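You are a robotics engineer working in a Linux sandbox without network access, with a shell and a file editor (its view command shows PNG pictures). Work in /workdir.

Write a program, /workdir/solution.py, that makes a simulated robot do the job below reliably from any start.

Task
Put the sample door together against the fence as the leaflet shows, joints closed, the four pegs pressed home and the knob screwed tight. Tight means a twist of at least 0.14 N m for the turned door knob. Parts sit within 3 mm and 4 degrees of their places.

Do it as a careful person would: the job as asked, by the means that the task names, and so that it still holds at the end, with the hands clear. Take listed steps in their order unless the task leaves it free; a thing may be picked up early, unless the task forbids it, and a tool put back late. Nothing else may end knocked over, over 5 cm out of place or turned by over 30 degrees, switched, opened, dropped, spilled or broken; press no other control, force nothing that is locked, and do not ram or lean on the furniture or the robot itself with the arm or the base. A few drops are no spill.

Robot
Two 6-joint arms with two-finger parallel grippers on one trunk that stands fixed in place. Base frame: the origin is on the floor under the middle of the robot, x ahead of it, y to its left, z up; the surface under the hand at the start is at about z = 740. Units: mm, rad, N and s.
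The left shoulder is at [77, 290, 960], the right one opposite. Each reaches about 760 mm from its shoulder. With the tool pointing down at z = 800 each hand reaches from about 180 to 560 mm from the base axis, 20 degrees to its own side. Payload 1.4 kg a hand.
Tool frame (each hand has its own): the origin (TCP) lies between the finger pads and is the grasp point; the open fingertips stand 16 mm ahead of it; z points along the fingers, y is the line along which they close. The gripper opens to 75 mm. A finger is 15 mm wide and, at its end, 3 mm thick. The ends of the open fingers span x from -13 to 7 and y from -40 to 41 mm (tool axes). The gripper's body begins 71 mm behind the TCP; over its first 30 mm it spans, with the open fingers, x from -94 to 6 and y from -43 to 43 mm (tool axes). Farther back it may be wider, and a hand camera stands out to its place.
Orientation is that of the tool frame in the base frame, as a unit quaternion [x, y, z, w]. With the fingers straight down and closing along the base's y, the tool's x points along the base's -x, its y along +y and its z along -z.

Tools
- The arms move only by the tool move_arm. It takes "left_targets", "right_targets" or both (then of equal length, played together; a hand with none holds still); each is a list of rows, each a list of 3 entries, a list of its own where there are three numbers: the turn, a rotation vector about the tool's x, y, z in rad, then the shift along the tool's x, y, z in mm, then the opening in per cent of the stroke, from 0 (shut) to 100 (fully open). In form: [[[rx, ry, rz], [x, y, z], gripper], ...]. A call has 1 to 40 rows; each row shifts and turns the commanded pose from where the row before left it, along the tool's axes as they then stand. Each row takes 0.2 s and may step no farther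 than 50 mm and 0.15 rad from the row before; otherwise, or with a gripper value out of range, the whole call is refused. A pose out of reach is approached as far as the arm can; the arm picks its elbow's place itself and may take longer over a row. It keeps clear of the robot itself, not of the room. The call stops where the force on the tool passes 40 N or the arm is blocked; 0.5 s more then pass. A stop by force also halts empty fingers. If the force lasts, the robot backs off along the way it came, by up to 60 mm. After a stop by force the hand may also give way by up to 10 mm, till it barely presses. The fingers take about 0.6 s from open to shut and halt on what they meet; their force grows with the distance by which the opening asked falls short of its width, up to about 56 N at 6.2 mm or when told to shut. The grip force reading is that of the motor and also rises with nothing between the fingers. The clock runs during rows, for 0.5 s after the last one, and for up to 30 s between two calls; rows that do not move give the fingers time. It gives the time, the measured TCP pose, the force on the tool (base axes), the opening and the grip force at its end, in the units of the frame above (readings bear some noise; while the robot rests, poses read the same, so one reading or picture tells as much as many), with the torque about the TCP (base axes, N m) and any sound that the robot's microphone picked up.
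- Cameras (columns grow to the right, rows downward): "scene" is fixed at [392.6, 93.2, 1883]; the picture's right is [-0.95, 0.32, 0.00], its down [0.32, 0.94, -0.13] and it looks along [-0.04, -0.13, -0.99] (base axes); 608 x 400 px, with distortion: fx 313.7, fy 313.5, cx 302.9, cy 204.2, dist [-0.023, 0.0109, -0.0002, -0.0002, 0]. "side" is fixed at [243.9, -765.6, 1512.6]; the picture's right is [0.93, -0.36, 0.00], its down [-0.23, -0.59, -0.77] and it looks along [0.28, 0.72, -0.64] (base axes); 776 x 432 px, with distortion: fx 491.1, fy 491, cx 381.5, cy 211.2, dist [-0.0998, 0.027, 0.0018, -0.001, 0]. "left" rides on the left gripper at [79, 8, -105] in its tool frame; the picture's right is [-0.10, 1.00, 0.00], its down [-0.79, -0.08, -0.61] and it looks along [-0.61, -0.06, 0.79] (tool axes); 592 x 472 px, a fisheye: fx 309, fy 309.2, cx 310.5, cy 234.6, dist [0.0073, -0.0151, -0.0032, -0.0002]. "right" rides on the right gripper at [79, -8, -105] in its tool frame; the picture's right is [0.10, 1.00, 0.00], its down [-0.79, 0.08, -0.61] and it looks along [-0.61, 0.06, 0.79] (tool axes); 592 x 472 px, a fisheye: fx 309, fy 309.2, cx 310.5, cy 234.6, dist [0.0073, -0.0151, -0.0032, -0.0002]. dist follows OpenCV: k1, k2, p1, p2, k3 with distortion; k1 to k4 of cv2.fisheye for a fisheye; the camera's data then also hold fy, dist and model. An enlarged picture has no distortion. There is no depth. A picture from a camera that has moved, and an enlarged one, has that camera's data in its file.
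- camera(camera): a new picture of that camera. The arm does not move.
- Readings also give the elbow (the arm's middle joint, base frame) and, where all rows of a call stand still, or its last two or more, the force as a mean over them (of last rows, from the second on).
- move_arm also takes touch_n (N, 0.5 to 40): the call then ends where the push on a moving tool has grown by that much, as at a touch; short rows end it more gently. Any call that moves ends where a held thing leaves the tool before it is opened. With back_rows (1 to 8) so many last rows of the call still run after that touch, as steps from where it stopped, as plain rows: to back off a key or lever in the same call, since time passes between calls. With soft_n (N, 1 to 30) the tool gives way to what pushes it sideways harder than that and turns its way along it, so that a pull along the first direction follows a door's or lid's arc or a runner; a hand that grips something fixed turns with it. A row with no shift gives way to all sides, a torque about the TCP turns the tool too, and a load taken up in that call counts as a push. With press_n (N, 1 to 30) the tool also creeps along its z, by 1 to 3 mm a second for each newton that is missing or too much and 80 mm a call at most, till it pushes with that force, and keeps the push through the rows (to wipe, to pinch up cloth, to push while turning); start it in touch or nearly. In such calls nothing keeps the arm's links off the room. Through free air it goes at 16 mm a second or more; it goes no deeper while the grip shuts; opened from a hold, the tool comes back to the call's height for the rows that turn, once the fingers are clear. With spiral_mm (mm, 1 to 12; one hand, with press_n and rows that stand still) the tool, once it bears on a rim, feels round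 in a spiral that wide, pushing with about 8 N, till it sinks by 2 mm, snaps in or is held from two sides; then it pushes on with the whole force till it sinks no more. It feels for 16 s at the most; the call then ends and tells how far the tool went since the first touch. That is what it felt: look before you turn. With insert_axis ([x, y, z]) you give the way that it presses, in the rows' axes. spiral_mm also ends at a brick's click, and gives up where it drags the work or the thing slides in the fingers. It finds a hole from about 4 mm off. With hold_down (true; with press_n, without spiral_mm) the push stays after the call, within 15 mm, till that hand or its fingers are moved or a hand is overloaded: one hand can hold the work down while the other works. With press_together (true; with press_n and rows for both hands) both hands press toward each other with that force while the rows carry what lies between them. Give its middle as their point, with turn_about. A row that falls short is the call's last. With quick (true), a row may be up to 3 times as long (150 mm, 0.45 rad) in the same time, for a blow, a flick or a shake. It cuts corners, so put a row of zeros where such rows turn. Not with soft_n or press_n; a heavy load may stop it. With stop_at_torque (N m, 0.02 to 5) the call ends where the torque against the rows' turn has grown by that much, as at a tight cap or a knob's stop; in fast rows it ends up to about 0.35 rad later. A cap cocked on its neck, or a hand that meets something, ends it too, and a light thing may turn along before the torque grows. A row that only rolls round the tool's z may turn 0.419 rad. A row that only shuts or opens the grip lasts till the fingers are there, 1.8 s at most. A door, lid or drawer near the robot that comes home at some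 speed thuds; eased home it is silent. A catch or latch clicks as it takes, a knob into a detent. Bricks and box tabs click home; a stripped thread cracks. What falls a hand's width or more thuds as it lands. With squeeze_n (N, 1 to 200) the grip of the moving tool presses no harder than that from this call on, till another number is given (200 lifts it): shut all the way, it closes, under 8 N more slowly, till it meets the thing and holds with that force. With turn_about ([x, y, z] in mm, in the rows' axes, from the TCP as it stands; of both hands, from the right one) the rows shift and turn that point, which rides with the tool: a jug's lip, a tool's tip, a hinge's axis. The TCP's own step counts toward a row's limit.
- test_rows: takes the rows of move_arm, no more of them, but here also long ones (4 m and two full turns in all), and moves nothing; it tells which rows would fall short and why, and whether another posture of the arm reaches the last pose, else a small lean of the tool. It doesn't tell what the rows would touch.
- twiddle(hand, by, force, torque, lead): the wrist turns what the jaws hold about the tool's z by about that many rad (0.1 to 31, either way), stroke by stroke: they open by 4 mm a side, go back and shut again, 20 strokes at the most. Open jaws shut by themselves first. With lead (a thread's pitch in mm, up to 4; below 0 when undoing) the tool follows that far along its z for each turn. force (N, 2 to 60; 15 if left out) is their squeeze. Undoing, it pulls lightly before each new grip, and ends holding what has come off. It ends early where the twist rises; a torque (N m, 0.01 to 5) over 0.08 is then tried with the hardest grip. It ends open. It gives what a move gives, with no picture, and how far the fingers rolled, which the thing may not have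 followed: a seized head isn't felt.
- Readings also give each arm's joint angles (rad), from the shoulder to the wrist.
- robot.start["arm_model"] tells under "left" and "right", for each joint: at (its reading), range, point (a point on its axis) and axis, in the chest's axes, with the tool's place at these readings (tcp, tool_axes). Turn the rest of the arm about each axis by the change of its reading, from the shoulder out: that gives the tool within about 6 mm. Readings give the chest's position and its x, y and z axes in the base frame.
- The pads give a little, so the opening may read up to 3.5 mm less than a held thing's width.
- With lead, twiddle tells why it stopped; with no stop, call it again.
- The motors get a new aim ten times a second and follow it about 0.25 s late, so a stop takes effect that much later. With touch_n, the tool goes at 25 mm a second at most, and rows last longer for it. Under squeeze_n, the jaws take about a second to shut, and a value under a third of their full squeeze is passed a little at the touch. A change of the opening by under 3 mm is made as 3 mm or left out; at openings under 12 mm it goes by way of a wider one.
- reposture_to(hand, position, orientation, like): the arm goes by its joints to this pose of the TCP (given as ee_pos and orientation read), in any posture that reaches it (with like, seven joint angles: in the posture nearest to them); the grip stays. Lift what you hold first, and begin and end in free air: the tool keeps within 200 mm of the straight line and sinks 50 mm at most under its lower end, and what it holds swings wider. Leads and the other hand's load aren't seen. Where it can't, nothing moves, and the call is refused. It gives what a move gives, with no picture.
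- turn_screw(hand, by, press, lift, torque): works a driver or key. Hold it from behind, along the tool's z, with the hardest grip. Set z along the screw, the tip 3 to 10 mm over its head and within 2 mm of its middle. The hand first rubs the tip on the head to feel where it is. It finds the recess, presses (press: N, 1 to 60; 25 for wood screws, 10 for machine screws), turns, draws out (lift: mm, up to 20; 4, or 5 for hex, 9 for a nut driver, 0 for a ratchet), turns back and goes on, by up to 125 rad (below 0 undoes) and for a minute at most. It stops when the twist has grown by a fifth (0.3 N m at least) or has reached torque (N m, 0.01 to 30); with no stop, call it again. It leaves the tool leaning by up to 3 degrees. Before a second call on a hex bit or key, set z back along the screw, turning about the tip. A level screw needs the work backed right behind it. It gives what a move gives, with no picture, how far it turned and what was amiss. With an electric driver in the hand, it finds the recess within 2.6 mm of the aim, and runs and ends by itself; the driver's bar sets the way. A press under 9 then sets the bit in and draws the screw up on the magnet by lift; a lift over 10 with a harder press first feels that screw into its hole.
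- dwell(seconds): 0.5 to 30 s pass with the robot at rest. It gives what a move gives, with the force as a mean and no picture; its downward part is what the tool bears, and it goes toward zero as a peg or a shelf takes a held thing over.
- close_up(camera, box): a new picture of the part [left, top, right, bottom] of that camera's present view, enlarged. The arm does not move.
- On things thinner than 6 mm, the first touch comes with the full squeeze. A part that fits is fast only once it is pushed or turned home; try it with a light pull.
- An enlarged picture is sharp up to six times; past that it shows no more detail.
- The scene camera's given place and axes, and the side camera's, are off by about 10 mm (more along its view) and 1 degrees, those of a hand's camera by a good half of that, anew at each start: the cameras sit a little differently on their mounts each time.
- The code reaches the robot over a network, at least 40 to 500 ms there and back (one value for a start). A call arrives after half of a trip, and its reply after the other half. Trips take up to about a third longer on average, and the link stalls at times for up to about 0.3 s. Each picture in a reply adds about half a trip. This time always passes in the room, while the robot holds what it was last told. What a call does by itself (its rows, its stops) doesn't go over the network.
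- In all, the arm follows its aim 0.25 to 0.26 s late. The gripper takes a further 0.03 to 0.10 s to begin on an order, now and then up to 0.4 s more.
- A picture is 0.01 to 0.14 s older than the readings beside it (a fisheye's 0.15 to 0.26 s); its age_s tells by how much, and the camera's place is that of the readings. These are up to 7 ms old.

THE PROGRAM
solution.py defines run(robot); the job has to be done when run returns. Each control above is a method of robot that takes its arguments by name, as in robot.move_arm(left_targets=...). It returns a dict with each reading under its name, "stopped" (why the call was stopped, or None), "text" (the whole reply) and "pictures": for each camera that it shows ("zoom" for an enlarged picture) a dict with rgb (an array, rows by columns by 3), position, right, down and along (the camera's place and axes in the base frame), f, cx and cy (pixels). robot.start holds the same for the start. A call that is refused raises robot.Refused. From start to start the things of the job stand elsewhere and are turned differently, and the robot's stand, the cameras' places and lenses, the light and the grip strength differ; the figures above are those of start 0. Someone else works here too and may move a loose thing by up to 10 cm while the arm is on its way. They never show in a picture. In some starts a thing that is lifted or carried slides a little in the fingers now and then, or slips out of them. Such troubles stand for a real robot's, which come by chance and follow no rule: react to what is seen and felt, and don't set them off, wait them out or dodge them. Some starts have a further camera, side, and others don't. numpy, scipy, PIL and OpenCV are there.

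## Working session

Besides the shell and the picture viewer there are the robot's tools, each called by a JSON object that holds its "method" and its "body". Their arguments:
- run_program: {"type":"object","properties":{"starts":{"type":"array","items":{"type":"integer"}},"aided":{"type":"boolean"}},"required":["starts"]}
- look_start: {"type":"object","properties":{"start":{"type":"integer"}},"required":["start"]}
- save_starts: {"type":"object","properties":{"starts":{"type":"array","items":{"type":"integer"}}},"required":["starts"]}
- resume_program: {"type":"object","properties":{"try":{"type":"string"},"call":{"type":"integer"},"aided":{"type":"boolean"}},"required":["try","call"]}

Start 0 reads:
t: 0.0
left_ee_pos: [300.9, 139.0, 1011.0]
left_orientation: [0.008, 1.0, -0.009, 0.001]
left_wrist_force: [-0.2, -0.2, -0.2]
left_torque: [0.0, -0.01, 0.03]
left_gripper_width: 74.9
left_gripper_force: 0.0
left_joint angles: [0.508, 0.211, 0.0, 1.468, 1.452, 1.557, 0.494]
left_elbow: [126.0, 262.9, 1218.1]
right_ee_pos: [267.0, -460.0, 973.2]
right_orientation: [0.006, 1.0, -0.002, -0.004]
right_wrist_force: [-1.0, 0.9, -0.5]
right_torque: [-0.03, 0.03, 0.01]
right_gripper_width: 74.9
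right_gripper_force: 0.1
right_joint angles: [-0.565, 0.103, 0.0, 1.745, 1.299, 1.58, -0.552]
right_elbow: [100.2, -325.0, 1222.9]
chest position: [-0.1, -0.2, 960.1]
chest axes: [[1.0, 0.0, 0.0], [0.0, 1.0, 0.0], [0.0, 0.0, 1.0]]
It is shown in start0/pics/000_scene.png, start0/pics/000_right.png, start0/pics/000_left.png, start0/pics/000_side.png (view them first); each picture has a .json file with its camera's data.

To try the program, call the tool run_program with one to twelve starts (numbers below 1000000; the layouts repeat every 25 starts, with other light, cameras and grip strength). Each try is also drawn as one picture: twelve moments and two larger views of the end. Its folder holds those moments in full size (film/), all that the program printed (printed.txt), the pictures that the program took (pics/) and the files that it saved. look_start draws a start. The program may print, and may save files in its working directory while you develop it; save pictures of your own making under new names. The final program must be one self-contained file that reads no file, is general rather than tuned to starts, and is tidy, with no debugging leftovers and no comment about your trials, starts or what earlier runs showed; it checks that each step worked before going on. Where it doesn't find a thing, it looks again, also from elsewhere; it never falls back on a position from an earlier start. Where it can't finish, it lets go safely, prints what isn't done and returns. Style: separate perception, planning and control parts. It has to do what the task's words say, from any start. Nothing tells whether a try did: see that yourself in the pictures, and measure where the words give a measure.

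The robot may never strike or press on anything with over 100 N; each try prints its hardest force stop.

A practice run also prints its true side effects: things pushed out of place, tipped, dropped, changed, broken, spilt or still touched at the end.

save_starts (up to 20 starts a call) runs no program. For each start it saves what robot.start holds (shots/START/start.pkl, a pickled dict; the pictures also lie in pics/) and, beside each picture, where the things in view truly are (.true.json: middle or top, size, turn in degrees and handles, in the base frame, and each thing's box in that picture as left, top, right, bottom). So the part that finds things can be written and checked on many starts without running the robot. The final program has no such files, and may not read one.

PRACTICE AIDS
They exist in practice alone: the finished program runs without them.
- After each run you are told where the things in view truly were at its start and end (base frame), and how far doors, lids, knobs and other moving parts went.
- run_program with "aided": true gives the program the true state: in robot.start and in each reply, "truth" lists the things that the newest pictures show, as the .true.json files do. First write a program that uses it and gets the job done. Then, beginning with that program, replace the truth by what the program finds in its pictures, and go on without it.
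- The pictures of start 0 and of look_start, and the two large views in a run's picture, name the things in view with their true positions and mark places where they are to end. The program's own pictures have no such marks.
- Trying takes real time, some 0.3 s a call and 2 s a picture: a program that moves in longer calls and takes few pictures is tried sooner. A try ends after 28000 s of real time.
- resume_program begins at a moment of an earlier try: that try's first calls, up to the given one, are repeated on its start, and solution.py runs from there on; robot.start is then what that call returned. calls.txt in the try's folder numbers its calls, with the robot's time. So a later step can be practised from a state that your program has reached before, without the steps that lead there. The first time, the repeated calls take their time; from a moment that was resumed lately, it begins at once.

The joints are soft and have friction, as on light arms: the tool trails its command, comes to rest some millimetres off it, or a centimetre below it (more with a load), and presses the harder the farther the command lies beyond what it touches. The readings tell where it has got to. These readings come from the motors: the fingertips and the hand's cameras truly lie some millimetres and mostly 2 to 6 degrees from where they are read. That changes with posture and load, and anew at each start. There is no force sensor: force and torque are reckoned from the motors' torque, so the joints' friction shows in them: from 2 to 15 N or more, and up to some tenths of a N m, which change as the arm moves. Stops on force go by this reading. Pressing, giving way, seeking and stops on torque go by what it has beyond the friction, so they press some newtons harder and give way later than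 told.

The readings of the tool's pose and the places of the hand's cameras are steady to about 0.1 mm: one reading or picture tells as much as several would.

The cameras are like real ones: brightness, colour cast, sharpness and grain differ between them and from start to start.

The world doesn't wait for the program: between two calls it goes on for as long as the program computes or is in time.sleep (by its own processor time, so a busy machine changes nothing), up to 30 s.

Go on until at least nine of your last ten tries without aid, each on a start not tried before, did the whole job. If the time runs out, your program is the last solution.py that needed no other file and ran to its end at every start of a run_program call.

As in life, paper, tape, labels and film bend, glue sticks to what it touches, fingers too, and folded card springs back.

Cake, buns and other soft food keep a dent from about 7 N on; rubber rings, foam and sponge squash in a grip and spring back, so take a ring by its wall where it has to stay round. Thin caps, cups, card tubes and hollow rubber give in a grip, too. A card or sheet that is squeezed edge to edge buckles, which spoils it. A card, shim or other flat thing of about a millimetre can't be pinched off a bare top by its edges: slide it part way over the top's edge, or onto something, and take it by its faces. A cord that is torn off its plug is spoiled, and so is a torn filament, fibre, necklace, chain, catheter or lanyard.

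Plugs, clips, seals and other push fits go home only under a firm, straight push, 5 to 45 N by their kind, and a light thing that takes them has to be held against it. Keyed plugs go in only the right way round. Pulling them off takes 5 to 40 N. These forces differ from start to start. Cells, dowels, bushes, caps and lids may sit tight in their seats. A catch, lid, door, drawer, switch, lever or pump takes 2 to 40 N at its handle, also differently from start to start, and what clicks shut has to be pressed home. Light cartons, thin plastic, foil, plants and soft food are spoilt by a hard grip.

```bash
cd /workdir; ls -laR . | head -50; cat start0/pics/*.json; nproc; free -g; python3 -c "import cv2, scipy, numpy; print(cv2.__version__, scipy.__version__, numpy.__version__)"
```

```text
.:
total 16
drwxr-xr-x  4 agent agent 4096 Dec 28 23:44 .
drwxr-xr-x 22 root  root  4096 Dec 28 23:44 ..
drwxr-xr-x  2 agent agent 4096 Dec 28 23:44 pics
drwxr-xr-x  3 agent agent 4096 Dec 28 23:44 start0

./pics:
total 8
drwxr-xr-x 2 agent agent 4096 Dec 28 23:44 .
drwxr-xr-x 4 agent agent 4096 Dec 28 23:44 ..

./start0:
total 12
drwxr-xr-x 3 agent agent 4096 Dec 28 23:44 .
drwxr-xr-x 4 agent agent 4096 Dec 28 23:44 ..
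drwxr-xr-x 2 agent agent 4096 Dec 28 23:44 pics

./start0/pics:
total 1736
drwxr-xr-x 2 agent agent   4096 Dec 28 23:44 .
drwxr-xr-x 3 agent agent   4096 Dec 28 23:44 ..
-rw-r--r-- 1 agent agent    273 Jan  1  1970 000_left.json
-rw-r--r-- 1 agent agent 436292 Jan  1  1970 000_left.png
-rw-r--r-- 1 agent agent    276 Jan  1  1970 000_right.json
-rw-r--r-- 1 agent agent 445199 Jan  1  1970 000_right.png
-rw-r--r-- 1 agent agent    274 Jan  1  1970 000_scene.json
-rw-r--r-- 1 agent agent 395956 Jan  1  1970 000_scene.png
-rw-r--r-- 1 agent agent    274 Jan  1  1970 000_side.json
-rw-r--r-- 1 agent agent 468798 Jan  1  1970 000_side.png
{"position": [222.7, 150.0, 1115.2], "right": [0.112, 0.9936, -0.0157], "down": [0.7844, -0.0788, 0.6152], "along": [0.61, -0.0812, -0.7882], "f": 309.0, "cx": 310.5, "cy": 234.6, "fy": 309.2, "dist": [0.0073, -0.0151, -0.0032, -0.0002], "model": "fisheye", "age_s": 0.228}{"position": [189.1, -467.1, 1080.0], "right": [-0.0854, 0.9963, -0.0024], "down": [0.7927, 0.0693, 0.6057], "along": [0.6037, 0.0498, -0.7957], "f": 309.0, "cx": 310.5, "cy": 234.6, "fy": 309.2, "dist": [0.0073, -0.0151, -0.0032, -0.0002], "model": "fisheye", "age_s": 0.229}{"position": [392.6, 93.2, 1883.0], "right": [-0.9476, 0.3194, 0.0], "down": [0.3166, 0.9392, -0.1332], "along": [-0.0425, -0.1262, -0.9911], "f": 313.7, "cx": 302.9, "cy": 204.2, "fy": 313.5, "dist": [-0.023, 0.0109, -0.0002, -0.0002, 0], "model": "radial", "age_s": 0.038}{"position": [243.9, -765.6, 1512.6], "right": [0.9313, -0.3642, 0.0], "down": [-0.2322, -0.5938, -0.7704], "along": [0.2806, 0.7175, -0.6376], "f": 491.1, "cx": 381.5, "cy": 211.2, "fy": 491.0, "dist": [-0.0998, 0.027, 0.0018, -0.001, 0], "model": "radial", "age_s": 0.089}2
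               total        used        free      shared  buff/cache   available
Mem:               3           0           3           0           0           3
Swap:              0           0           0
4.12.0 1.16.1 2.3.5
```

View /workdir/start0/pics/000_scene.png

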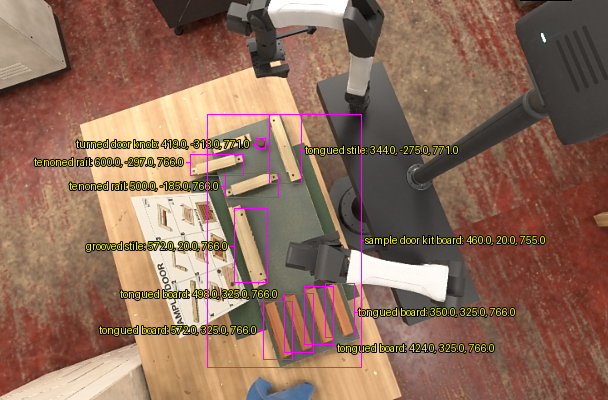

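View /workdir/start0/pics/000_right.png

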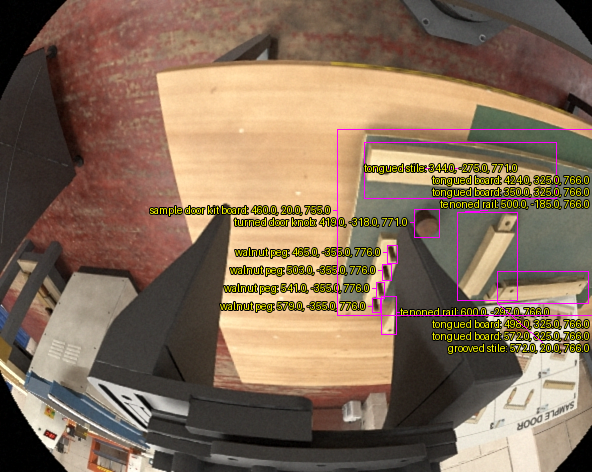

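View /workdir/start0/pics/000_left.png

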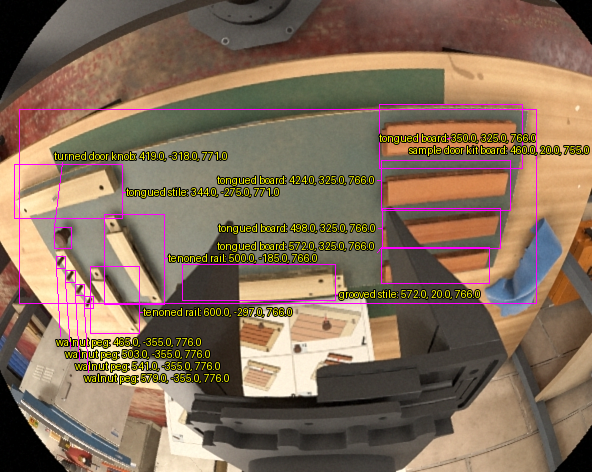

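View /workdir/start0/pics/000_side.png

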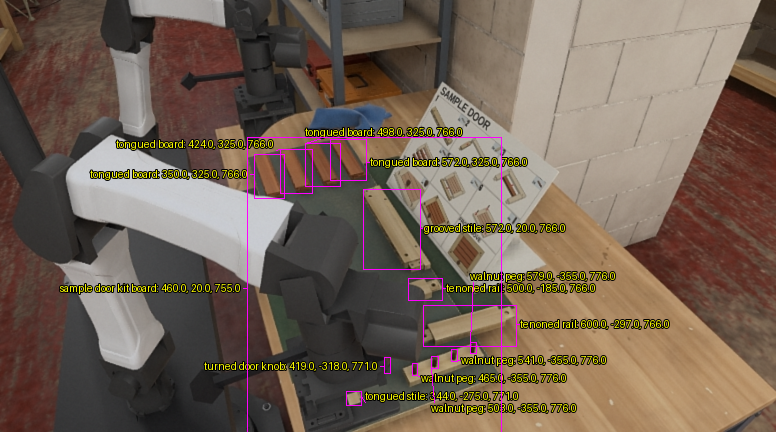

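{"method": "save_starts", "body": {"starts": [0,1,2,3,4,5,6,7,8,9,10,11]}}

```text
shots/0: start.pkl, pics/000_scene.true.json, pics/000_right.true.json, pics/000_left.true.json, pics/000_side.true.json
shots/1: start.pkl, pics/000_scene.true.json, pics/000_right.true.json, pics/000_left.true.json, pics/000_side.true.json
shots/2: start.pkl, pics/000_scene.true.json, pics/000_right.true.json, pics/000_left.true.json, pics/000_side.true.json
shots/3: start.pkl, pics/000_scene.true.json, pics/000_right.true.json, pics/000_left.true.json, pics/000_side.true.json
shots/4: start.pkl, pics/000_scene.true.json, pics/000_right.true.json, pics/000_left.true.json, pics/000_side.true.json
shots/5: start.pkl, pics/000_scene.true.json, pics/000_right.true.json, pics/000_left.true.json, pics/000_side.true.json
shots/6: start.pkl, pics/000_scene.true.json, pics/000_right.true.json, pics/000_left.true.json, pics/000_side.true.json
shots/7: start.pkl, pics/000_scene.true.json, pics/000_right.true.json, pics/000_left.true.json, pics/000_side.true.json
shots/8: start.pkl, pics/000_scene.true.json, pics/000_right.true.json, pics/000_left.true.json, pics/000_side.true.json
shots/9: start.pkl, pics/000_scene.true.json, pics/000_right.true.json, pics/000_left.true.json, pics/000_side.true.json
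shots/10: start.pkl, pics/000_scene.true.json, pics/000_right.true.json, pics/000_left.true.json, pics/000_side.true.json
shots/11: start.pkl, pics/000_scene.true.json, pics/000_right.true.json, pics/000_left.true.json, pics/000_side.true.json
```

{"method": "look_start", "body": {"start": 1}}

```text
t: 0.0
left_ee_pos: [295.2, 145.3, 1028.1]
left_orientation: [0.009, 1.0, -0.003, -0.007]
left_wrist_force: [0.1, -0.1, 0.4]
left_torque: [0.01, 0.03, -0.02]
left_gripper_width: 75.0
left_gripper_force: 0.1
left_joint angles: [0.503, 0.209, 0.0, 1.405, 1.538, 1.559, 0.485]
left_elbow: [124.9, 264.1, 1218.0]
right_ee_pos: [270.3, -453.0, 972.2]
right_orientation: [0.004, 1.0, -0.001, -0.008]
right_wrist_force: [0.0, -0.2, -0.3]
right_torque: [0.02, -0.01, 0.03]
right_gripper_width: 75.0
right_gripper_force: 0.0
right_joint angles: [-0.538, 0.105, 0.0, 1.747, 1.3, 1.58, -0.529]
right_elbow: [100.9, -324.0, 1223.1]
chest position: [0.1, -0.1, 960.0]
chest axes: [[1.0, 0.0, 0.0], [0.0, 1.0, 0.0], [0.0, 0.0, 1.0]]
pictures: runs/002_start1/pics/000_scene.png, runs/002_start1/pics/000_right.png, runs/002_start1/pics/000_left.png, runs/002_start1/pics/000_side.png
```

```bash
cd /workdir; cat shots/0/pics/000_scene.true.json; echo; cat shots/0/pics/000_right.true.json; echo; python3 -c "
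import pickle
d=pickle.load(open('shots/0/start.pkl','rb'))
for k,v in d.items():
    if k=='pictures':
        for c,p in v.items(): print(c,{a:(b if a!='rgb' else b.shape) for a,b in p.items()})
    else: print(k,repr(v))
"; ls shots/0/pics
```

```text
{"time_s": 0.0, "things": [{"name": "tongued stile", "centre": [344.0, -275.0, 771.0], "size": [260.0, 43.0, 29.0], "yaw": 90.0, "tilt": 0, "foot_top_z": [757.0, 786.0], "box": [269, 114, 301, 183]}, {"name": "tenoned rail", "centre": [500.0, -185.0, 766.0], "size": [38.0, 198.0, 18.0], "yaw": -90.0, "tilt": 0, "foot_top_z": [757.0, 775.0], "box": [225, 173, 278, 197]}, {"name": "tenoned rail", "centre": [600.0, -297.0, 766.0], "size": [38.0, 198.0, 18.0], "yaw": -94.0, "tilt": 0, "foot_top_z": [757.0, 775.0], "box": [190, 154, 243, 175]}, {"name": "tongued board", "centre": [350.0, 325.0, 766.0], "size": [193.0, 41.0, 18.0], "yaw": -90.0, "tilt": 0, "foot_top_z": [757.0, 775.0], "box": [325, 283, 354, 337]}, {"name": "tongued board", "centre": [424.0, 325.0, 766.0], "size": [193.0, 41.0, 18.0], "yaw": -90.0, "tilt": 0, "foot_top_z": [757.0, 775.0], "box": [304, 286, 333, 344]}, {"name": "tongued board", "centre": [498.0, 325.0, 766.0], "size": [193.0, 41.0, 18.0], "yaw": -90.0, "tilt": 0, "foot_top_z": [757.0, 775.0], "box": [284, 293, 313, 352]}, {"name": "tongued board", "centre": [572.0, 325.0, 766.0], "size": [193.0, 41.0, 18.0], "yaw": -90.0, "tilt": 0, "foot_top_z": [757.0, 775.0], "box": [263, 301, 292, 359]}, {"name": "walnut peg", "centre": [465.0, -355.0, 776.0], "size": [8.0, 8.0, 35.0], "yaw": 0.0, "tilt": 0, "foot_top_z": [759.0, 794.0]}, {"name": "walnut peg", "centre": [503.0, -355.0, 776.0], "size": [8.0, 8.0, 35.0], "yaw": 0.0, "tilt": 0, "foot_top_z": [759.0, 794.0]}, {"name": "walnut peg", "centre":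 [541.0, -355.0, 776.0], "size": [8.0, 8.0, 35.0], "yaw": 0.0, "tilt": 0, "foot_top_z": [759.0, 794.0]}, {"name": "walnut peg", "centre": [579.0, -355.0, 776.0], "size": [8.0, 8.0, 35.0], "yaw": 0.0, "tilt": 0, "foot_top_z": [759.0, 794.0]}, {"name": "turned door knob", "centre": [419.0, -318.0, 771.0], "size": [31.0, 31.0, 28.0], "yaw": 63.0, "tilt": 0, "foot_top_z": [757.0, 785.0], "box": [256, 138, 265, 148]}, {"name": "sample door kit board", "centre": [460.0, 20.0, 755.0], "size": [860.0, 295.0, 31.0], "yaw": -90.0, "tilt": 0, "foot_top_z": [740.0, 771.0], "box": [207, 114, 361, 367]}, {"name": "grooved stile", "centre": [572.0, 20.0, 766.0], "size": [260.0, 38.0, 18.0], "yaw": -90.0, "tilt": 0, "foot_top_z": [757.0, 775.0], "box": [234, 208, 267, 282]}]}
{"time_s": 0.0, "things": [{"name": "tongued stile", "centre": [344.0, -275.0, 771.0], "size": [260.0, 43.0, 29.0], "yaw": 90.0, "tilt": 0, "foot_top_z": [757.0, 786.0], "box": [364, 142, 556, 198]}, {"name": "tenoned rail", "centre": [500.0, -185.0, 766.0], "size": [38.0, 198.0, 18.0], "yaw": -90.0, "tilt": 0, "foot_top_z": [757.0, 775.0], "box": [457, 212, 517, 300]}, {"name": "tenoned rail", "centre": [600.0, -297.0, 766.0], "size": [38.0, 198.0, 18.0], "yaw": -94.0, "tilt": 0, "foot_top_z": [757.0, 775.0], "box": [381, 296, 396, 334]}, {"name": "tongued board", "centre": [350.0, 325.0, 766.0], "size": [193.0, 41.0, 18.0], "yaw": -90.0, "tilt": 0, "foot_top_z": [757.0, 775.0], "box": [640, 197, 653, 219]}, {"name": "tongued board", "centre": [424.0, 325.0, 766.0], "size": [193.0, 41.0, 18.0], "yaw": -90.0, "tilt": 0, "foot_top_z": [757.0, 775.0], "box": [626, 225, 653, 245]}, {"name": "tongued board", "centre": [498.0, 325.0, 766.0], "size": [193.0, 41.0, 18.0], "yaw": -90.0, "tilt": 0, "foot_top_z": [757.0, 775.0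], "box": [610, 248, 647, 269]}, {"name": "tongued board", "centre": [572.0, 325.0, 766.0], "size": [193.0, 41.0, 18.0], "yaw": -90.0, "tilt": 0, "foot_top_z": [757.0, 775.0], "box": [593, 268, 634, 290]}, {"name": "walnut peg", "centre": [465.0, -355.0, 776.0], "size": [8.0, 8.0, 35.0], "yaw": 0.0, "tilt": 0, "foot_top_z": [759.0, 794.0], "box": [387, 245, 397, 263]}, {"name": "walnut peg", "centre": [503.0, -355.0, 776.0], "size": [8.0, 8.0, 35.0], "yaw": 0.0, "tilt": 0, "foot_top_z": [759.0, 794.0], "box": [382, 264, 391, 280]}, {"name": "walnut peg", "centre": [541.0, -355.0, 776.0], "size": [8.0, 8.0, 35.0], "yaw": 0.0, "tilt": 0, "foot_top_z": [759.0, 794.0], "box": [376, 282, 384, 298]}, {"name": "walnut peg", "centre": [579.0, -355.0, 776.0], "size": [8.0, 8.0, 35.0], "yaw": 0.0, "tilt": 0, "foot_top_z": [759.0, 794.0], "box": [372, 298, 380, 312]}, {"name": "turned door knob", "centre": [419.0, -318.0, 771.0], "size": [31.0, 31.0, 28.0], "yaw": 63.0, "tilt": 0, "foot_top_z": [757.0, 785.0], "box": [414, 209, 439, 237]}, {"name": "sample door kit board", "centre": [460.0, 20.0, 755.0], "size": [860.0, 295.0, 31.0], "yaw": -90.0, "tilt": 0, "foot_top_z": [740.0, 771.0], "box": [337, 129, 651, 315]}, {"name": "grooved stile", "centre": [572.0, 20.0, 766.0], "size": [260.0, 38.0, 18.0], "yaw": -90.0, "tilt": 0, "foot_top_z": [757.0, 775.0], "box": [497, 271, 588, 303]}]}
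stopped None
text 't: 0.0\nleft_ee_pos: [300.9, 139.0, 1011.0]\nleft_orientation: [0.008, 1.0, -0.009, 0.001]\nleft_wrist_force: [-0.2, -0.2, -0.2]\nleft_torque: [0.0, -0.01, 0.03]\nleft_gripper_width: 74.9\nleft_gripper_force: 0.0\nleft_joint angles: [0.508, 0.211, 0.0, 1.468, 1.452, 1.557, 0.494]\nleft_elbow: [126.0, 262.9, 1218.1]\nright_ee_pos: [267.0, -460.0, 973.2]\nright_orientation: [0.006, 1.0, -0.002, -0.004]\nright_wrist_force: [-1.0, 0.9, -0.5]\nright_torque: [-0.03, 0.03, 0.01]\nright_gripper_width: 74.9\nright_gripper_force: 0.1\nright_joint angles: [-0.565, 0.103, 0.0, 1.745, 1.299, 1.58, -0.552]\nright_elbow: [100.2, -325.0, 1222.9]\nchest position: [-0.1, -0.2, 960.1]\nchest axes: [[1.0, 0.0, 0.0], [0.0, 1.0, 0.0], [0.0, 0.0, 1.0]]'
t 0.0
left_ee_pos [300.9, 139.0, 1011.0]
left_orientation [0.008, 1.0, -0.009, 0.001]
left_wrist_force [-0.2, -0.2, -0.2]
left_torque [0.0, -0.01, 0.03]
left_gripper_width 74.9
left_gripper_force 0.0
left_joint angles [0.508, 0.211, 0.0, 1.468, 1.452, 1.557, 0.494]
left_elbow [126.0, 262.9, 1218.1]
right_ee_pos [267.0, -460.0, 973.2]
right_orientation [0.006, 1.0, -0.002, -0.004]
right_wrist_force [-1.0, 0.9, -0.5]
right_torque [-0.03, 0.03, 0.01]
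right_gripper_width 74.9
right_gripper_force 0.1
right_joint angles [-0.565, 0.103, 0.0, 1.745, 1.299, 1.58, -0.552]
right_elbow [100.2, -325.0, 1222.9]
chest position [-0.1, -0.2, 960.1]
chest axes [[1.0, 0.0, 0.0], [0.0, 1.0, 0.0], [0.0, 0.0, 1.0]]
scene {'position': array([ 392.6,   93.2, 1883. ]), 'right': array([-0.9476,  0.3194,  0.    ]), 'down': array([ 0.3166,  0.9392, -0.1332]), 'along': array([-0.0425, -0.1262, -0.9911]), 'f': 313.7, 'cx': 302.9, 'cy': 204.2, 'fy': 313.5, 'dist': array([-0.023 ,  0.0109, -0.0002, -0.0002,  0.    ]), 'model': 'radial', 'age_s': 0.038, 'rgb': (400, 608, 3)}
right {'position': array([ 189.1, -467.1, 1080. ]), 'right': array([-0.0854,  0.9963, -0.0024]), 'down': array([0.7927, 0.0693, 0.6057]), 'along': array([ 0.6037,  0.0498, -0.7957]), 'f': 309.0, 'cx': 310.5, 'cy': 234.6, 'fy': 309.2, 'dist': array([ 0.0073, -0.0151, -0.0032, -0.0002]), 'model': 'fisheye', 'age_s': 0.229, 'rgb': (472, 592, 3)}
left {'position': array([ 222.7,  150. , 1115.2]), 'right': array([ 0.112 ,  0.9936, -0.0157]), 'down': array([ 0.7844, -0.0788,  0.6152]), 'along': array([ 0.61  , -0.0812, -0.7882]), 'f': 309.0, 'cx': 310.5, 'cy': 234.6, 'fy': 309.2, 'dist': array([ 0.0073, -0.0151, -0.0032, -0.0002]), 'model': 'fisheye', 'age_s': 0.228, 'rgb': (472, 592, 3)}
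side {'position': array([ 243.9, -765.6, 1512.6]), 'right': array([ 0.9313, -0.3642,  0.    ]), 'down': array([-0.2322, -0.5938, -0.7704]), 'along': array([ 0.2806,  0.7175, -0.6376]), 'f': 491.1, 'cx': 381.5, 'cy': 211.2, 'fy': 491.0, 'dist': array([-0.0998,  0.027 ,  0.0018, -0.001 ,  0.    ]), 'model': 'radial', 'age_s': 0.089, 'rgb': (432, 776, 3)}
arm_model {'left': {'at': [0.50859, 0.21084, 0.00017, 1.46835, 1.45299, 1.55666, 0.49323], 'range': [[-2.58309, 3.01942], [-1.53589, 2.05949], [0.0, 0.0], [0.03491, 3.05433], [-1.53589, 1.53589], [0.03491, 3.10669], [-2.05949, 2.05949]], 'point': [[60.0, 300.0, -40.9], [77.5, 290.2, 0.0], [77.5, 290.2, 0.0], [125.7, 263.3, 258.2], [344.1, 141.6, 291.3], [379.2, 122.0, 217.7], [344.8, 140.7, 182.0]], 'axis': [[0.0, 0.0, -1.0], [0.4869, 0.8734, 0.0], [0.0, 0.0, 0.0], [0.4869, 0.8734, 0.0], [0.4869, 0.8734, 0.0], [0.8734, -0.4869, 0.0095], [-0.0014, 0.017, 0.9999]], 'slides': [False, False, False, False, False, False, False], 'tcp': [301.0, 139.1, 51.0], 'tool_axes': [[-0.9999, 0.0155, -0.0017], [0.0155, 0.9997, -0.0169], [0.0014, -0.017, -0.9999]]}, 'right': {'at': [-0.56479, 0.10315, 0.0, 1.74515, 1.2987, 1.57865, -0.55187], 'range': [[-2.58309, 3.01942], [-1.53589, 2.05949], [0.0, 0.0], [0.03491, 3.05433], [-1.53589, 1.53589], [0.03491, 3.10669], [-2.05949, 2.05949]], 'point': [[60.0, -300.0, -40.9], [76.9, -310.7, 0.0], [76.9, -310.7, 0.0], [99.9, -325.2, 262.6], [312.8, -460.1, 253.2], [345.8, -481.1, 179.0], [312.1, -460.1, 143.9]], 'axis': [[0.0, 0.0, 1.0], [0.5352, 0.8447, 0.0], [0.0, 0.0, 0.0], [0.5352, 0.8447, 0.0], [0.5352, 0.8447, 0.0], [-0.8447, 0.5352, 0.0054], [-0.0087, -0.0038, -1.0]], 'slides': [False, False, False, False, False, False, False], 'tcp': [267.0, -460.0, 13.3], 'tool_axes': [[-0.9999, 0.0129, 0.0087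], [0.0129, 0.9999, -0.0039], [-0.0087, -0.0038, -1.0]]}}
000_left.json
000_left.png
000_left.true.json
000_right.json
000_right.png
000_right.true.json
000_scene.json
000_scene.png
000_scene.true.json
000_side.json
000_side.png
000_side.true.json
```

View /workdir/shots/0/pics/000_side.png

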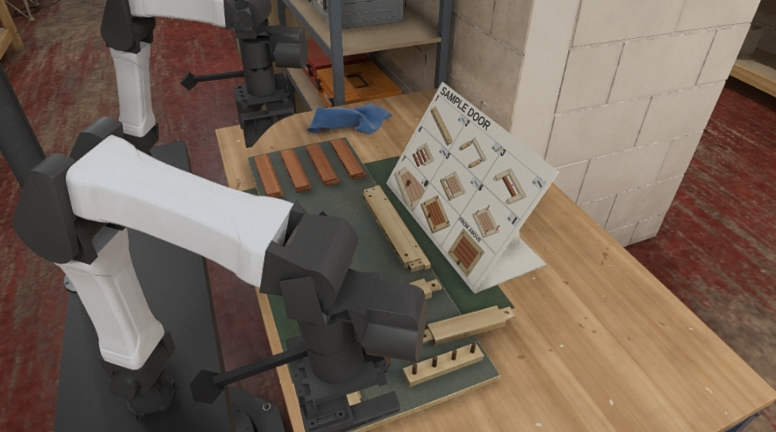

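View /workdir/runs/002_start1/pics/000_scene.png

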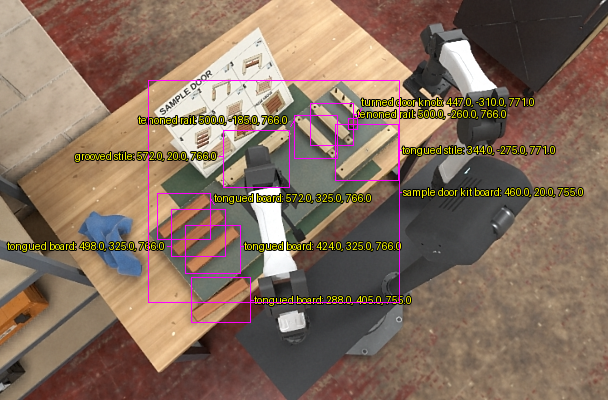

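{"method": "save_starts", "body": {"starts": [12,13,14,15,16,17,18,19,20,21,22,23,24]}}

```text
shots/12: start.pkl, pics/000_scene.true.json, pics/000_right.true.json, pics/000_left.true.json, pics/000_side.true.json
shots/13: start.pkl, pics/000_scene.true.json, pics/000_right.true.json, pics/000_left.true.json, pics/000_side.true.json
shots/14: start.pkl, pics/000_scene.true.json, pics/000_right.true.json, pics/000_left.true.json, pics/000_side.true.json
shots/15: start.pkl, pics/000_scene.true.json, pics/000_right.true.json, pics/000_left.true.json, pics/000_side.true.json
shots/16: start.pkl, pics/000_scene.true.json, pics/000_right.true.json, pics/000_left.true.json, pics/000_side.true.json
shots/17: start.pkl, pics/000_scene.true.json, pics/000_right.true.json, pics/000_left.true.json, pics/000_side.true.json
shots/18: start.pkl, pics/000_scene.true.json, pics/000_right.true.json, pics/000_left.true.json, pics/000_side.true.json
shots/19: start.pkl, pics/000_scene.true.json, pics/000_right.true.json, pics/000_left.true.json, pics/000_side.true.json
shots/20: start.pkl, pics/000_scene.true.json, pics/000_right.true.json, pics/000_left.true.json, pics/000_side.true.json
shots/21: start.pkl, pics/000_scene.true.json, pics/000_right.true.json, pics/000_left.true.json, pics/000_side.true.json
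shots/22: start.pkl, pics/000_scene.true.json, pics/000_right.true.json, pics/000_left.true.json, pics/000_side.true.json
shots/23: start.pkl, pics/000_scene.true.json, pics/000_right.true.json, pics/000_left.true.json, pics/000_side.true.json
shots/24: start.pkl, pics/000_scene.true.json, pics/000_right.true.json, pics/000_left.true.json, pics/000_side.true.json
```

```bash
cd /workdir; cat > showtruth.py <<'E'
import json,glob,sys,pickle
for s in range(25):
    th={}
    for f in sorted(glob.glob(f'shots/{s}/pics/*.true.json')):
        for t in json.load(open(f))['things']:
            th[(t['name'],tuple(t['centre']))]=t
    d=pickle.load(open(f'shots/{s}/start.pkl','rb'))
    print('== start',s,list(d['pictures']),d['left_ee_pos'],d['right_ee_pos'], d['chest position'])
    for k in sorted(th):
        t=th[k]
        print('   ',t['name'],t['centre'],t['size'],t['yaw'],t['tilt'],t['foot_top_z'], {a:b for a,b in t.items() if a not in('name','centre','size','yaw','tilt','foot_top_z','box')} or '')
E
python3 showtruth.py > truth.txt; head -130 truth.txt
```

```text
== start 0 ['scene', 'right', 'left', 'side'] [300.9, 139.0, 1011.0] [267.0, -460.0, 973.2] [-0.1, -0.2, 960.1]
    grooved stile [572.0, 20.0, 766.0] [260.0, 38.0, 18.0] -90.0 0 [757.0, 775.0] 
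    sample door kit board [460.0, 20.0, 755.0] [860.0, 295.0, 31.0] -90.0 0 [740.0, 771.0] 
    tenoned rail [500.0, -185.0, 766.0] [38.0, 198.0, 18.0] -90.0 0 [757.0, 775.0] 
    tenoned rail [600.0, -297.0, 766.0] [38.0, 198.0, 18.0] -94.0 0 [757.0, 775.0] 
    tongued board [350.0, 325.0, 766.0] [193.0, 41.0, 18.0] -90.0 0 [757.0, 775.0] 
    tongued board [424.0, 325.0, 766.0] [193.0, 41.0, 18.0] -90.0 0 [757.0, 775.0] 
    tongued board [498.0, 325.0, 766.0] [193.0, 41.0, 18.0] -90.0 0 [757.0, 775.0] 
    tongued board [572.0, 325.0, 766.0] [193.0, 41.0, 18.0] -90.0 0 [757.0, 775.0] 
    tongued stile [344.0, -275.0, 771.0] [260.0, 43.0, 29.0] 90.0 0 [757.0, 786.0] 
    turned door knob [419.0, -318.0, 771.0] [31.0, 31.0, 28.0] 63.0 0 [757.0, 785.0] 
    walnut peg [465.0, -355.0, 776.0] [8.0, 8.0, 35.0] 0.0 0 [759.0, 794.0] 
    walnut peg [503.0, -355.0, 776.0] [8.0, 8.0, 35.0] 0.0 0 [759.0, 794.0] 
    walnut peg [541.0, -355.0, 776.0] [8.0, 8.0, 35.0] 0.0 0 [759.0, 794.0] 
    walnut peg [579.0, -355.0, 776.0] [8.0, 8.0, 35.0] 0.0 0 [759.0, 794.0] 
== start 1 ['scene', 'right', 'left', 'side'] [295.2, 145.3, 1028.1] [270.3, -453.0, 972.2] [0.1, -0.1, 960.0]
    grooved stile [572.0, 20.0, 766.0] [260.0, 38.0, 18.0] -90.0 0 [757.0, 775.0] 
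    sample door kit board [460.0, 20.0, 755.0] [860.0, 295.0, 31.0] -90.0 0 [740.0, 771.0] 
    tenoned rail [500.0, -260.0, 766.0] [38.0, 198.0, 18.0] -90.0 0 [757.0, 775.0] 
    tenoned rail [500.0, -185.0, 766.0] [38.0, 198.0, 18.0] -90.0 0 [757.0, 775.0] 
    tongued board [288.0, 405.0, 755.0] [193.0, 41.0, 18.0] 83.0 33 [736.0, 774.0] 
    tongued board [424.0, 325.0, 766.0] [193.0, 41.0, 18.0] -90.0 0 [757.0, 775.0] 
    tongued board [498.0, 325.0, 766.0] [193.0, 41.0, 18.0] -90.0 0 [757.0, 775.0] 
    tongued board [572.0, 325.0, 766.0] [193.0, 41.0, 18.0] -90.0 0 [757.0, 775.0] 
    tongued stile [344.0, -275.0, 771.0] [260.0, 43.0, 29.0] 90.0 0 [757.0, 786.0] 
    turned door knob [447.0, -310.0, 771.0] [31.0, 31.0, 28.0] 170.0 0 [757.0, 785.0] 
    walnut peg [465.0, -355.0, 776.0] [8.0, 8.0, 35.0] 0.0 0 [759.0, 794.0] 
    walnut peg [503.0, -355.0, 776.0] [8.0, 8.0, 35.0] 0.0 0 [759.0, 794.0] 
    walnut peg [541.0, -355.0, 776.0] [8.0, 8.0, 35.0] 0.0 0 [759.0, 794.0] 
    walnut peg [579.0, -355.0, 776.0] [8.0, 8.0, 35.0] 0.0 0 [759.0, 794.0] 
== start 2 ['scene', 'right', 'left', 'side'] [308.3, 120.9, 974.9] [248.2, -481.0, 971.9] [-0.0, 0.1, 959.9]
    grooved stile [622.0, -30.0, 766.0] [260.0, 38.0, 18.0] -90.0 0 [757.0, 775.0] 
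    sample door kit board [510.0, -30.0, 755.0] [860.0, 295.0, 31.0] -90.0 0 [740.0, 771.0] 
    tenoned rail [550.0, -310.0, 766.0] [38.0, 198.0, 18.0] -90.0 0 [757.0, 775.0] 
    tenoned rail [550.0, -235.0, 766.0] [38.0, 198.0, 18.0] -90.0 0 [757.0, 775.0] 
    tongued board [391.0, 231.0, 766.0] [193.0, 41.0, 18.0] -82.0 0 [757.0, 775.0] 
    tongued board [474.0, 275.0, 766.0] [193.0, 41.0, 18.0] -90.0 0 [757.0, 775.0] 
    tongued board [548.0, 275.0, 766.0] [193.0, 41.0, 18.0] -90.0 0 [757.0, 775.0] 
    tongued board [622.0, 275.0, 766.0] [193.0, 41.0, 18.0] -90.0 0 [757.0, 775.0] 
    tongued stile [364.0, -322.0, 771.0] [260.0, 43.0, 29.0] -94.0 0 [757.0, 786.0] 
    turned door knob [431.0, -370.0, 771.0] [31.0, 31.0, 28.0] -124.0 0 [757.0, 785.0] 
    walnut peg [515.0, -405.0, 776.0] [8.0, 8.0, 35.0] 0.0 0 [759.0, 794.0] 
    walnut peg [553.0, -405.0, 776.0] [8.0, 8.0, 35.0] 0.0 0 [759.0, 794.0] 
    walnut peg [591.0, -405.0, 776.0] [8.0, 8.0, 35.0] 0.0 0 [759.0, 794.0] 
    walnut peg [629.0, -405.0, 776.0] [8.0, 8.0, 35.0] 0.0 0 [759.0, 794.0] 
== start 3 ['scene', 'right', 'left', 'side'] [297.7, 146.4, 974.9] [264.8, -462.1, 1019.1] [0.2, 0.0, 959.9]
    grooved stile [622.0, 20.0, 766.0] [260.0, 38.0, 18.0] -90.0 0 [757.0, 775.0] 
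    sample door kit board [510.0, 20.0, 755.0] [860.0, 295.0, 31.0] -90.0 0 [740.0, 771.0] 
    tenoned rail [550.0, -260.0, 766.0] [38.0, 198.0, 18.0] -90.0 0 [757.0, 775.0] 
    tenoned rail [550.0, -185.0, 766.0] [38.0, 198.0, 18.0] -90.0 0 [757.0, 775.0] 
    tongued board [381.0, 306.0, 766.0] [193.0, 41.0, 18.0] 117.0 0 [757.0, 775.0] 
    tongued board [479.0, 373.0, 766.0] [193.0, 41.0, 18.0] -90.0 0 [757.0, 775.0] 
    tongued board [548.0, 325.0, 766.0] [193.0, 41.0, 18.0] -90.0 0 [757.0, 775.0] 
    tongued board [622.0, 325.0, 766.0] [193.0, 41.0, 18.0] -90.0 0 [757.0, 775.0] 
    tongued stile [375.0, -282.0, 771.0] [260.0, 43.0, 29.0] 88.0 0 [757.0, 786.0] 
    turned door knob [446.0, -312.0, 771.0] [31.0, 31.0, 28.0] -101.0 0 [757.0, 785.0] 
    walnut peg [515.0, -355.0, 776.0] [8.0, 8.0, 35.0] 0.0 0 [759.0, 794.0] 
    walnut peg [553.0, -355.0, 776.0] [8.0, 8.0, 35.0] 0.0 0 [759.0, 794.0] 
    walnut peg [591.0, -355.0, 776.0] [8.0, 8.0, 35.0] 0.0 0 [759.0, 794.0] 
    walnut peg [629.0, -355.0, 776.0] [8.0, 8.0, 35.0] 0.0 0 [759.0, 794.0] 
== start 4 ['scene', 'right', 'left', 'side'] [250.6, 104.2, 1027.8] [263.4, -461.0, 971.1] [-0.1, 0.2, 959.9]
    sample door kit board [510.0, 20.0, 755.0] [860.0, 295.0, 31.0] -90.0 0 [740.0, 771.0] 
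    tenoned rail [550.0, -185.0, 766.0] [38.0, 198.0, 18.0] -90.0 0 [757.0, 775.0] 
    tenoned rail [563.0, -274.0, 766.0] [38.0, 198.0, 18.0] -106.0 0 [757.0, 775.0] 
    tongued board [400.0, 325.0, 766.0] [193.0, 41.0, 18.0] -90.0 0 [757.0, 775.0] 
    tongued board [474.0, 325.0, 766.0] [193.0, 41.0, 18.0] -90.0 0 [757.0, 775.0] 
    tongued board [548.0, 325.0, 766.0] [193.0, 41.0, 18.0] -90.0 0 [757.0, 775.0] 
    tongued board [622.0, 325.0, 766.0] [193.0, 41.0, 18.0] -90.0 0 [757.0, 775.0] 
    tongued stile [387.0, -305.0, 771.0] [260.0, 43.0, 29.0] 86.0 0 [757.0, 786.0] 
    turned door knob [481.0, -354.0, 771.0] [31.0, 31.0, 28.0] -86.0 0 [757.0, 785.0] 
    walnut peg [515.0, -355.0, 776.0] [8.0, 8.0, 35.0] 0.0 0 [759.0, 794.0] 
    walnut peg [553.0, -355.0, 776.0] [8.0, 8.0, 35.0] 0.0 0 [759.0, 794.0] 
    walnut peg [591.0, -355.0, 776.0] [8.0, 8.0, 35.0] 0.0 0 [759.0, 794.0] 
    walnut peg [629.0, -355.0, 776.0] [8.0, 8.0, 35.0] 0.0 0 [759.0, 794.0] 
== start 5 ['scene', 'right', 'left', 'side'] [270.6, 46.2, 976.2] [314.8, -238.4, 1002.0] [-0.0, -0.0, 960.0]
    grooved stile [572.0, -130.0, 766.0] [260.0, 38.0, 18.0] -90.0 0 [757.0, 775.0] 
    sample door kit board [460.0, -130.0, 755.0] [860.0, 295.0, 31.0] -90.0 0 [740.0, 771.0] 
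    tenoned rail [500.0, -335.0, 766.0] [38.0, 198.0, 18.0] -90.0 0 [757.0, 775.0] 
    tenoned rail [604.0, -425.0, 766.0] [38.0, 198.0, 18.0] 106.0 0 [757.0, 775.0] 
    tongued board [314.0, 223.0, 766.0] [193.0, 41.0, 18.0] -75.0 0 [757.0, 775.0] 
    tongued board [424.0, 175.0, 766.0] [193.0, 41.0, 18.0] -90.0 0 [757.0, 775.0] 
    tongued board [490.0, 156.0, 766.0] [193.0, 41.0, 18.0] -93.0 0 [757.0, 775.0] 
    tongued board [572.0, 175.0, 766.0] [193.0, 41.0, 18.0] -90.0 0 [757.0, 775.0] 
    tongued stile [344.0, -425.0, 771.0] [260.0, 43.0, 29.0] 90.0 0 [757.0, 786.0] 
    turned door knob [429.0, -444.0, 771.0] [31.0, 31.0, 28.0] -123.0 0 [757.0, 785.0] 
    walnut peg [465.0, -505.0, 776.0] [8.0, 8.0, 35.0] 0.0 0 [759.0, 794.0] 
    walnut peg [503.0, -505.0, 776.0] [8.0, 8.0, 35.0] 0.0 0 [759.0, 794.0] 
    walnut peg [541.0, -505.0, 776.0] [8.0, 8.0, 35.0] 0.0 0 [759.0, 794.0] 
    walnut peg [579.0, -505.0, 776.0] [8.0, 8.0, 35.0] 0.0 0 [759.0, 794.0] 
== start 6 ['scene', 'right', 'left', 'side'] [258.4, 90.9, 1023.4] [242.1, -491.2, 973.2] [0.0, -0.1, 960.0]
    grooved stile [572.0, -30.0, 766.0] [260.0, 38.0, 18.0] -90.0 0 [757.0, 775.0] 
    sample door kit board [460.0, -30.0, 755.0] [860.0, 295.0, 31.0] -90.0 0 [740.0, 771.0] 
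    tenoned rail [500.0, -310.0, 766.0] [38.0, 198.0, 18.0] -90.0 0 [757.0, 775.0] 
    tenoned rail [500.0, -235.0, 766.0] [38.0, 198.0, 18.0] -90.0 0 [757.0, 775.0] 
    tongued board [354.0, 177.0, 766.0] [193.0, 41.0, 18.0] -96.0 0 [757.0, 775.0] 
    tongued board [424.0, 275.0, 766.0] [193.0, 41.0, 18.0] -90.0 0 [757.0, 775.0] 
    tongued board [498.0, 275.0, 766.0] [193.0, 41.0, 18.0] -90.0 0 [757.0, 775.0] 
    tongued board [572.0, 275.0, 766.0] [193.0, 41.0, 18.0] -90.0 0 [757.0, 775.0] 
    tongued stile [344.0, -325.0, 771.0] [260.0, 43.0, 29.0] 90.0 0 [757.0, 786.0] 
    turned door knob [422.0, -364.0, 771.0] [31.0, 31.0, 28.0] -117.0 0 [757.0, 785.0] 
    walnut peg [465.0, -405.0, 776.0] [8.0, 8.0, 35.0] 0.0 0 [759.0, 794.0] 
    walnut peg [503.0, -405.0, 776.0] [8.0, 8.0, 35.0] 0.0 0 [759.0, 794.0] 
    walnut peg [541.0, -405.0, 776.0] [8.0, 8.0, 35.0] 0.0 0 [759.0, 794.0] 
    walnut peg [579.0, -405.0, 776.0] [8.0, 8.0, 35.0] 0.0 0 [759.0, 794.0] 
== start 7 ['scene', 'right', 'left', 'side'] [270.0, 45.9, 976.3] [233.9, -498.8, 1000.6] [-0.0, -0.1, 960.0]
    grooved stile [622.0, -80.0, 766.0] [260.0, 38.0, 18.0] -90.0 0 [757.0, 775.0] 
    sample door kit board [510.0, -80.0, 755.0] [860.0, 295.0, 31.0] -90.0 0 [740.0, 771.0] 
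    tenoned rail [550.0, -360.0, 766.0] [38.0, 198.0, 18.0] -90.0 0 [757.0, 775.0] 
    tenoned rail [550.0, -285.0, 766.0] [38.0, 198.0, 18.0] -90.0 0 [757.0, 775.0] 
    tongued board [370.0, 223.0, 766.0] [193.0, 41.0, 18.0] -107.0 0 [757.0, 775.0] 
    tongued board [474.0, 225.0, 766.0] [193.0, 41.0, 18.0] -90.0 0 [757.0, 775.0] 
    tongued board [548.0, 225.0, 766.0] [193.0, 41.0, 18.0] -90.0 0 [757.0, 775.0] 
    tongued board [622.0, 225.0, 766.0] [193.0, 41.0, 18.0] -90.0 0 [757.0, 775.0] 
    tongued stile [394.0, -375.0, 771.0] [260.0, 43.0, 29.0] 90.0 0 [757.0, 786.0] 
    turned door knob [493.0, -492.0, 771.0] [31.0, 31.0, 28.0] 75.0 0 [757.0, 785.0] 
    walnut peg [515.0, -455.0, 776.0] [8.0, 8.0, 35.0] 0.0 0 [759.0, 794.0] 
    walnut peg [553.0, -455.0, 776.0] [8.0, 8.0, 35.0] 0.0 0 [759.0, 794.0] 
    walnut peg [591.0, -455.0, 776.0] [8.0, 8.0, 35.0] 0.0 0 [759.0, 794.0] 
    walnut peg [629.0, -455.0, 776.0] [8.0, 8.0, 35.0] 0.0 0 [759.0, 794.0] 
== start 8 ['scene', 'right', 'left', 'side'] [271.7, 25.4, 977.0] [210.8, -516.1, 1028.2] [-0.0, 0.1, 960.0]
    grooved stile [622.0, -80.0, 766.0] [260.0, 38.0, 18.0] -90.0 0 [757.0, 775.0] 
    sample door kit board [510.0, -80.0, 755.0] [860.0, 295.0, 31.0] -90.0 0 [740.0, 771.0] 
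    tenoned rail [550.0, -360.0, 766.0] [38.0, 198.0, 18.0] -90.0 0 [757.0, 775.0] 
    tenoned rail [550.0, -285.0, 766.0] [38.0, 198.0, 18.0] -90.0 0 [757.0, 775.0] 
    tongued board [352.0, -65.0, 763.0] [193.0, 41.0, 18.0] -73.0 18 [739.0, 787.0] 
    tongued board [474.0, 225.0, 766.0] [193.0, 41.0, 18.0] -90.0 0 [757.0, 775.0] 
    tongued board [548.0, 225.0, 766.0] [193.0, 41.0, 18.0] -90.0 0 [757.0, 775.0] 
    tongued board [622.0, 225.0, 766.0] [193.0, 41.0, 18.0] -90.0 0 [757.0, 775.0] 
    tongued stile [394.0, -375.0, 771.0] [260.0, 43.0, 29.0] 90.0 0 [757.0, 786.0] 
    turned door knob [472.0, -463.0, 771.0] [31.0, 31.0, 28.0] 116.0 0 [757.0, 785.0] 
```

```bash
cd /workdir; cat > showtruth2.py <<'E'
import json,glob,sys,pickle
ab={'grooved stile':'G','tenoned rail':'R','tongued board':'B','tongued stile':'S','turned door knob':'K','walnut peg':'P'}
for s in range(25):
    th={}
    for f in sorted(glob.glob(f'shots/{s}/pics/*.true.json')):
        for t in json.load(open(f))['things']:
            th[(t['name'],tuple(t['centre']))]=t
    kb=[t for t in th.values() if 'kit' in t['name']][0]
    c=kb['centre']
    d=pickle.load(open(f'shots/{s}/start.pkl','rb'))
    o=[]
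    for k in sorted(th):
        t=th[k]
        if t is kb: continue
        r=(int(t['centre'][0]-c[0]),int(t['centre'][1]-c[1]))
        a=ab[t['name']]
        nominal={'G':[(112,0)],'R':[(40,-205),(40,-280)],'B':[(-110,305),(-36,305),(38,305),(112,305)],'S':[(-116,-295)],'K':[],'P':[(5,-375),(43,-375),(81,-375),(119,-375)]}[a]
        if r in nominal and t['tilt']==0 and abs(t['yaw']) in (0,90): 
            if a in 'SRB': o.append(a+('+' if t['yaw']>0 else '-'))
            continue
        o.append(f"{a}{r} y{t['yaw']:.0f}"+(f" TILT{t['tilt']} z{t['centre'][2]}" if t['tilt'] else ''))
    print(s,'side' in d['pictures'],c[:2],kb['yaw'],' '.join(o))
E
python3 showtruth2.py
```

```text
0 True [460.0, 20.0] -90.0 R- R(140, -317) y-94 B- B- B- B- S+ K(-41, -338) y63
1 True [460.0, 20.0] -90.0 R- R- B(-172, 385) y83 TILT33 z755.0 B- B- B- S+ K(-13, -330) y170
2 True [510.0, -30.0] -90.0 R- R- B(-119, 261) y-82 B- B- B- S(-146, -292) y-94 K(-79, -340) y-124
3 True [510.0, 20.0] -90.0 R- R- B(-129, 286) y117 B(-31, 353) y-90 B- B- S(-135, -302) y88 K(-64, -332) y-101
4 True [510.0, 20.0] -90.0 R- R(53, -294) y-106 B- B- B- B- S(-123, -325) y86 K(-29, -374) y-86
5 True [460.0, -130.0] -90.0 R- R(144, -295) y106 B(-146, 353) y-75 B- B(30, 286) y-93 B- S+ K(-31, -314) y-123
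6 True [460.0, -30.0] -90.0 R- R- B(-106, 207) y-96 B- B- B- S+ K(-38, -334) y-117
7 True [510.0, -80.0] -90.0 R- R- B(-140, 303) y-107 B- B- B- S+ K(-17, -412) y75
8 True [510.0, -80.0] -90.0 R- R- B(-158, 15) y-73 TILT18 z763.0 B- B- B- S+ K(-38, -383) y116
9 True [510.0, -30.0] -90.0 R- R- B- B- B(50, 307) y95 B- S+ K(-53, -351) y119
10 True [510.0, -30.0] -90.0 R- R- B- B- B- B- S(-121, -351) y88 K(-42, -413) y-87
11 True [460.0, -30.0] -90.0 R- R- B- B- B- B- S+ K(-47, -356) y-163
12 True [510.0, 70.0] -90.0 R- R- B- B(-57, 343) y-90 B- B- S(-162, -353) y-79 TILT19 z767.0 K(-27, -337) y-60
13 True [460.0, 20.0] -90.0 R- R(101, -302) y-72 B(-151, 397) y-120 TILT16 z765.0 B- B- B- S(-140, -338) y-99 K(-50, -384) y155
14 True [510.0, -30.0] -90.0 R- R- B(-133, 233) y-111 B- B- B- S+ K(-50, -375) y0
15 True [510.0, 20.0] -90.0 R- R- B(-177, 216) y-91 B- B- B- S+ K(-50, -384) y-177
16 True [460.0, -30.0] -90.0 R- R(69, -285) y102 B(-144, 314) y-65 B(-41, 396) y88 B- B- S(-141, -328) y-90 K(-69, -346) y-142
17 True [510.0, -80.0] -90.0 R- R- B- B- B- B- S+ K(-35, -340) y118
18 True [510.0, 20.0] -90.0 R- R- B(-123, 382) y90 B- B- B- S+ K(-43, -384) y6
19 True [510.0, -30.0] -90.0 R(38, -308) y88 R- B- B- B- B- S(-144, -385) y78 K(-50, -375) y0
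20 True [460.0, -30.0] -90.0 R- R- B- B- B- B- S+ K(-46, -391) y41
21 True [510.0, -80.0] -90.0 R- R- B- B- B- B- S+ K(-50, -375) y0
22 True [510.0, 20.0] -90.0 R- R(43, -313) y-85 B(-142, 248) y119 B- B- B- S+ K(-50, -375) y0
23 True [460.0, 70.0] -90.0 R- R(106, -298) y-95 B(-144, 361) y-127 B- B- B(99, 262) y-88 S+ K(-34, -410) y-166
24 True [510.0, -80.0] -90.0 R- R- B(-133, 385) y89 B(-66, 338) y-92 B- B- S+ K(-57, -395) y15
```

```bash
cd /workdir; cat > solution.py <<'E'
import numpy as np
from PIL import Image
def run(robot):
    print([a for a in dir(robot) if not a.startswith('_')])
    def cu(cam, box, name):
        r = robot.close_up(camera=cam, box=box)
        p = r['pictures']['zoom']
        print(name, {k:(v if k!='rgb' else v.shape) for k,v in p.items()})
        print(r['text'])
        Image.fromarray(p['rgb']).save(name+'.png')
    cu('side',[380,75,570,295],'leaf')
    cu('side',[400,90,500,190],'leaf_a')
    cu('side',[460,130,560,230],'leaf_b')
    cu('side',[385,150,485,250],'leaf_c')
    cu('side',[430,195,530,295],'leaf_d')
    cu('side',[345,175,445,275],'gst')
    cu('side',[395,265,525,395],'rails')
    cu('side',[245,125,375,215],'boards')
    cu('scene',[180,105,310,205],'sc_right')
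    cu('scene',[200,195,300,295],'sc_mid')
    cu('scene',[255,275,365,370],'sc_left')
    cu('scene',[125,190,255,320],'sc_leaf')
E
```

```text
(no output)
```

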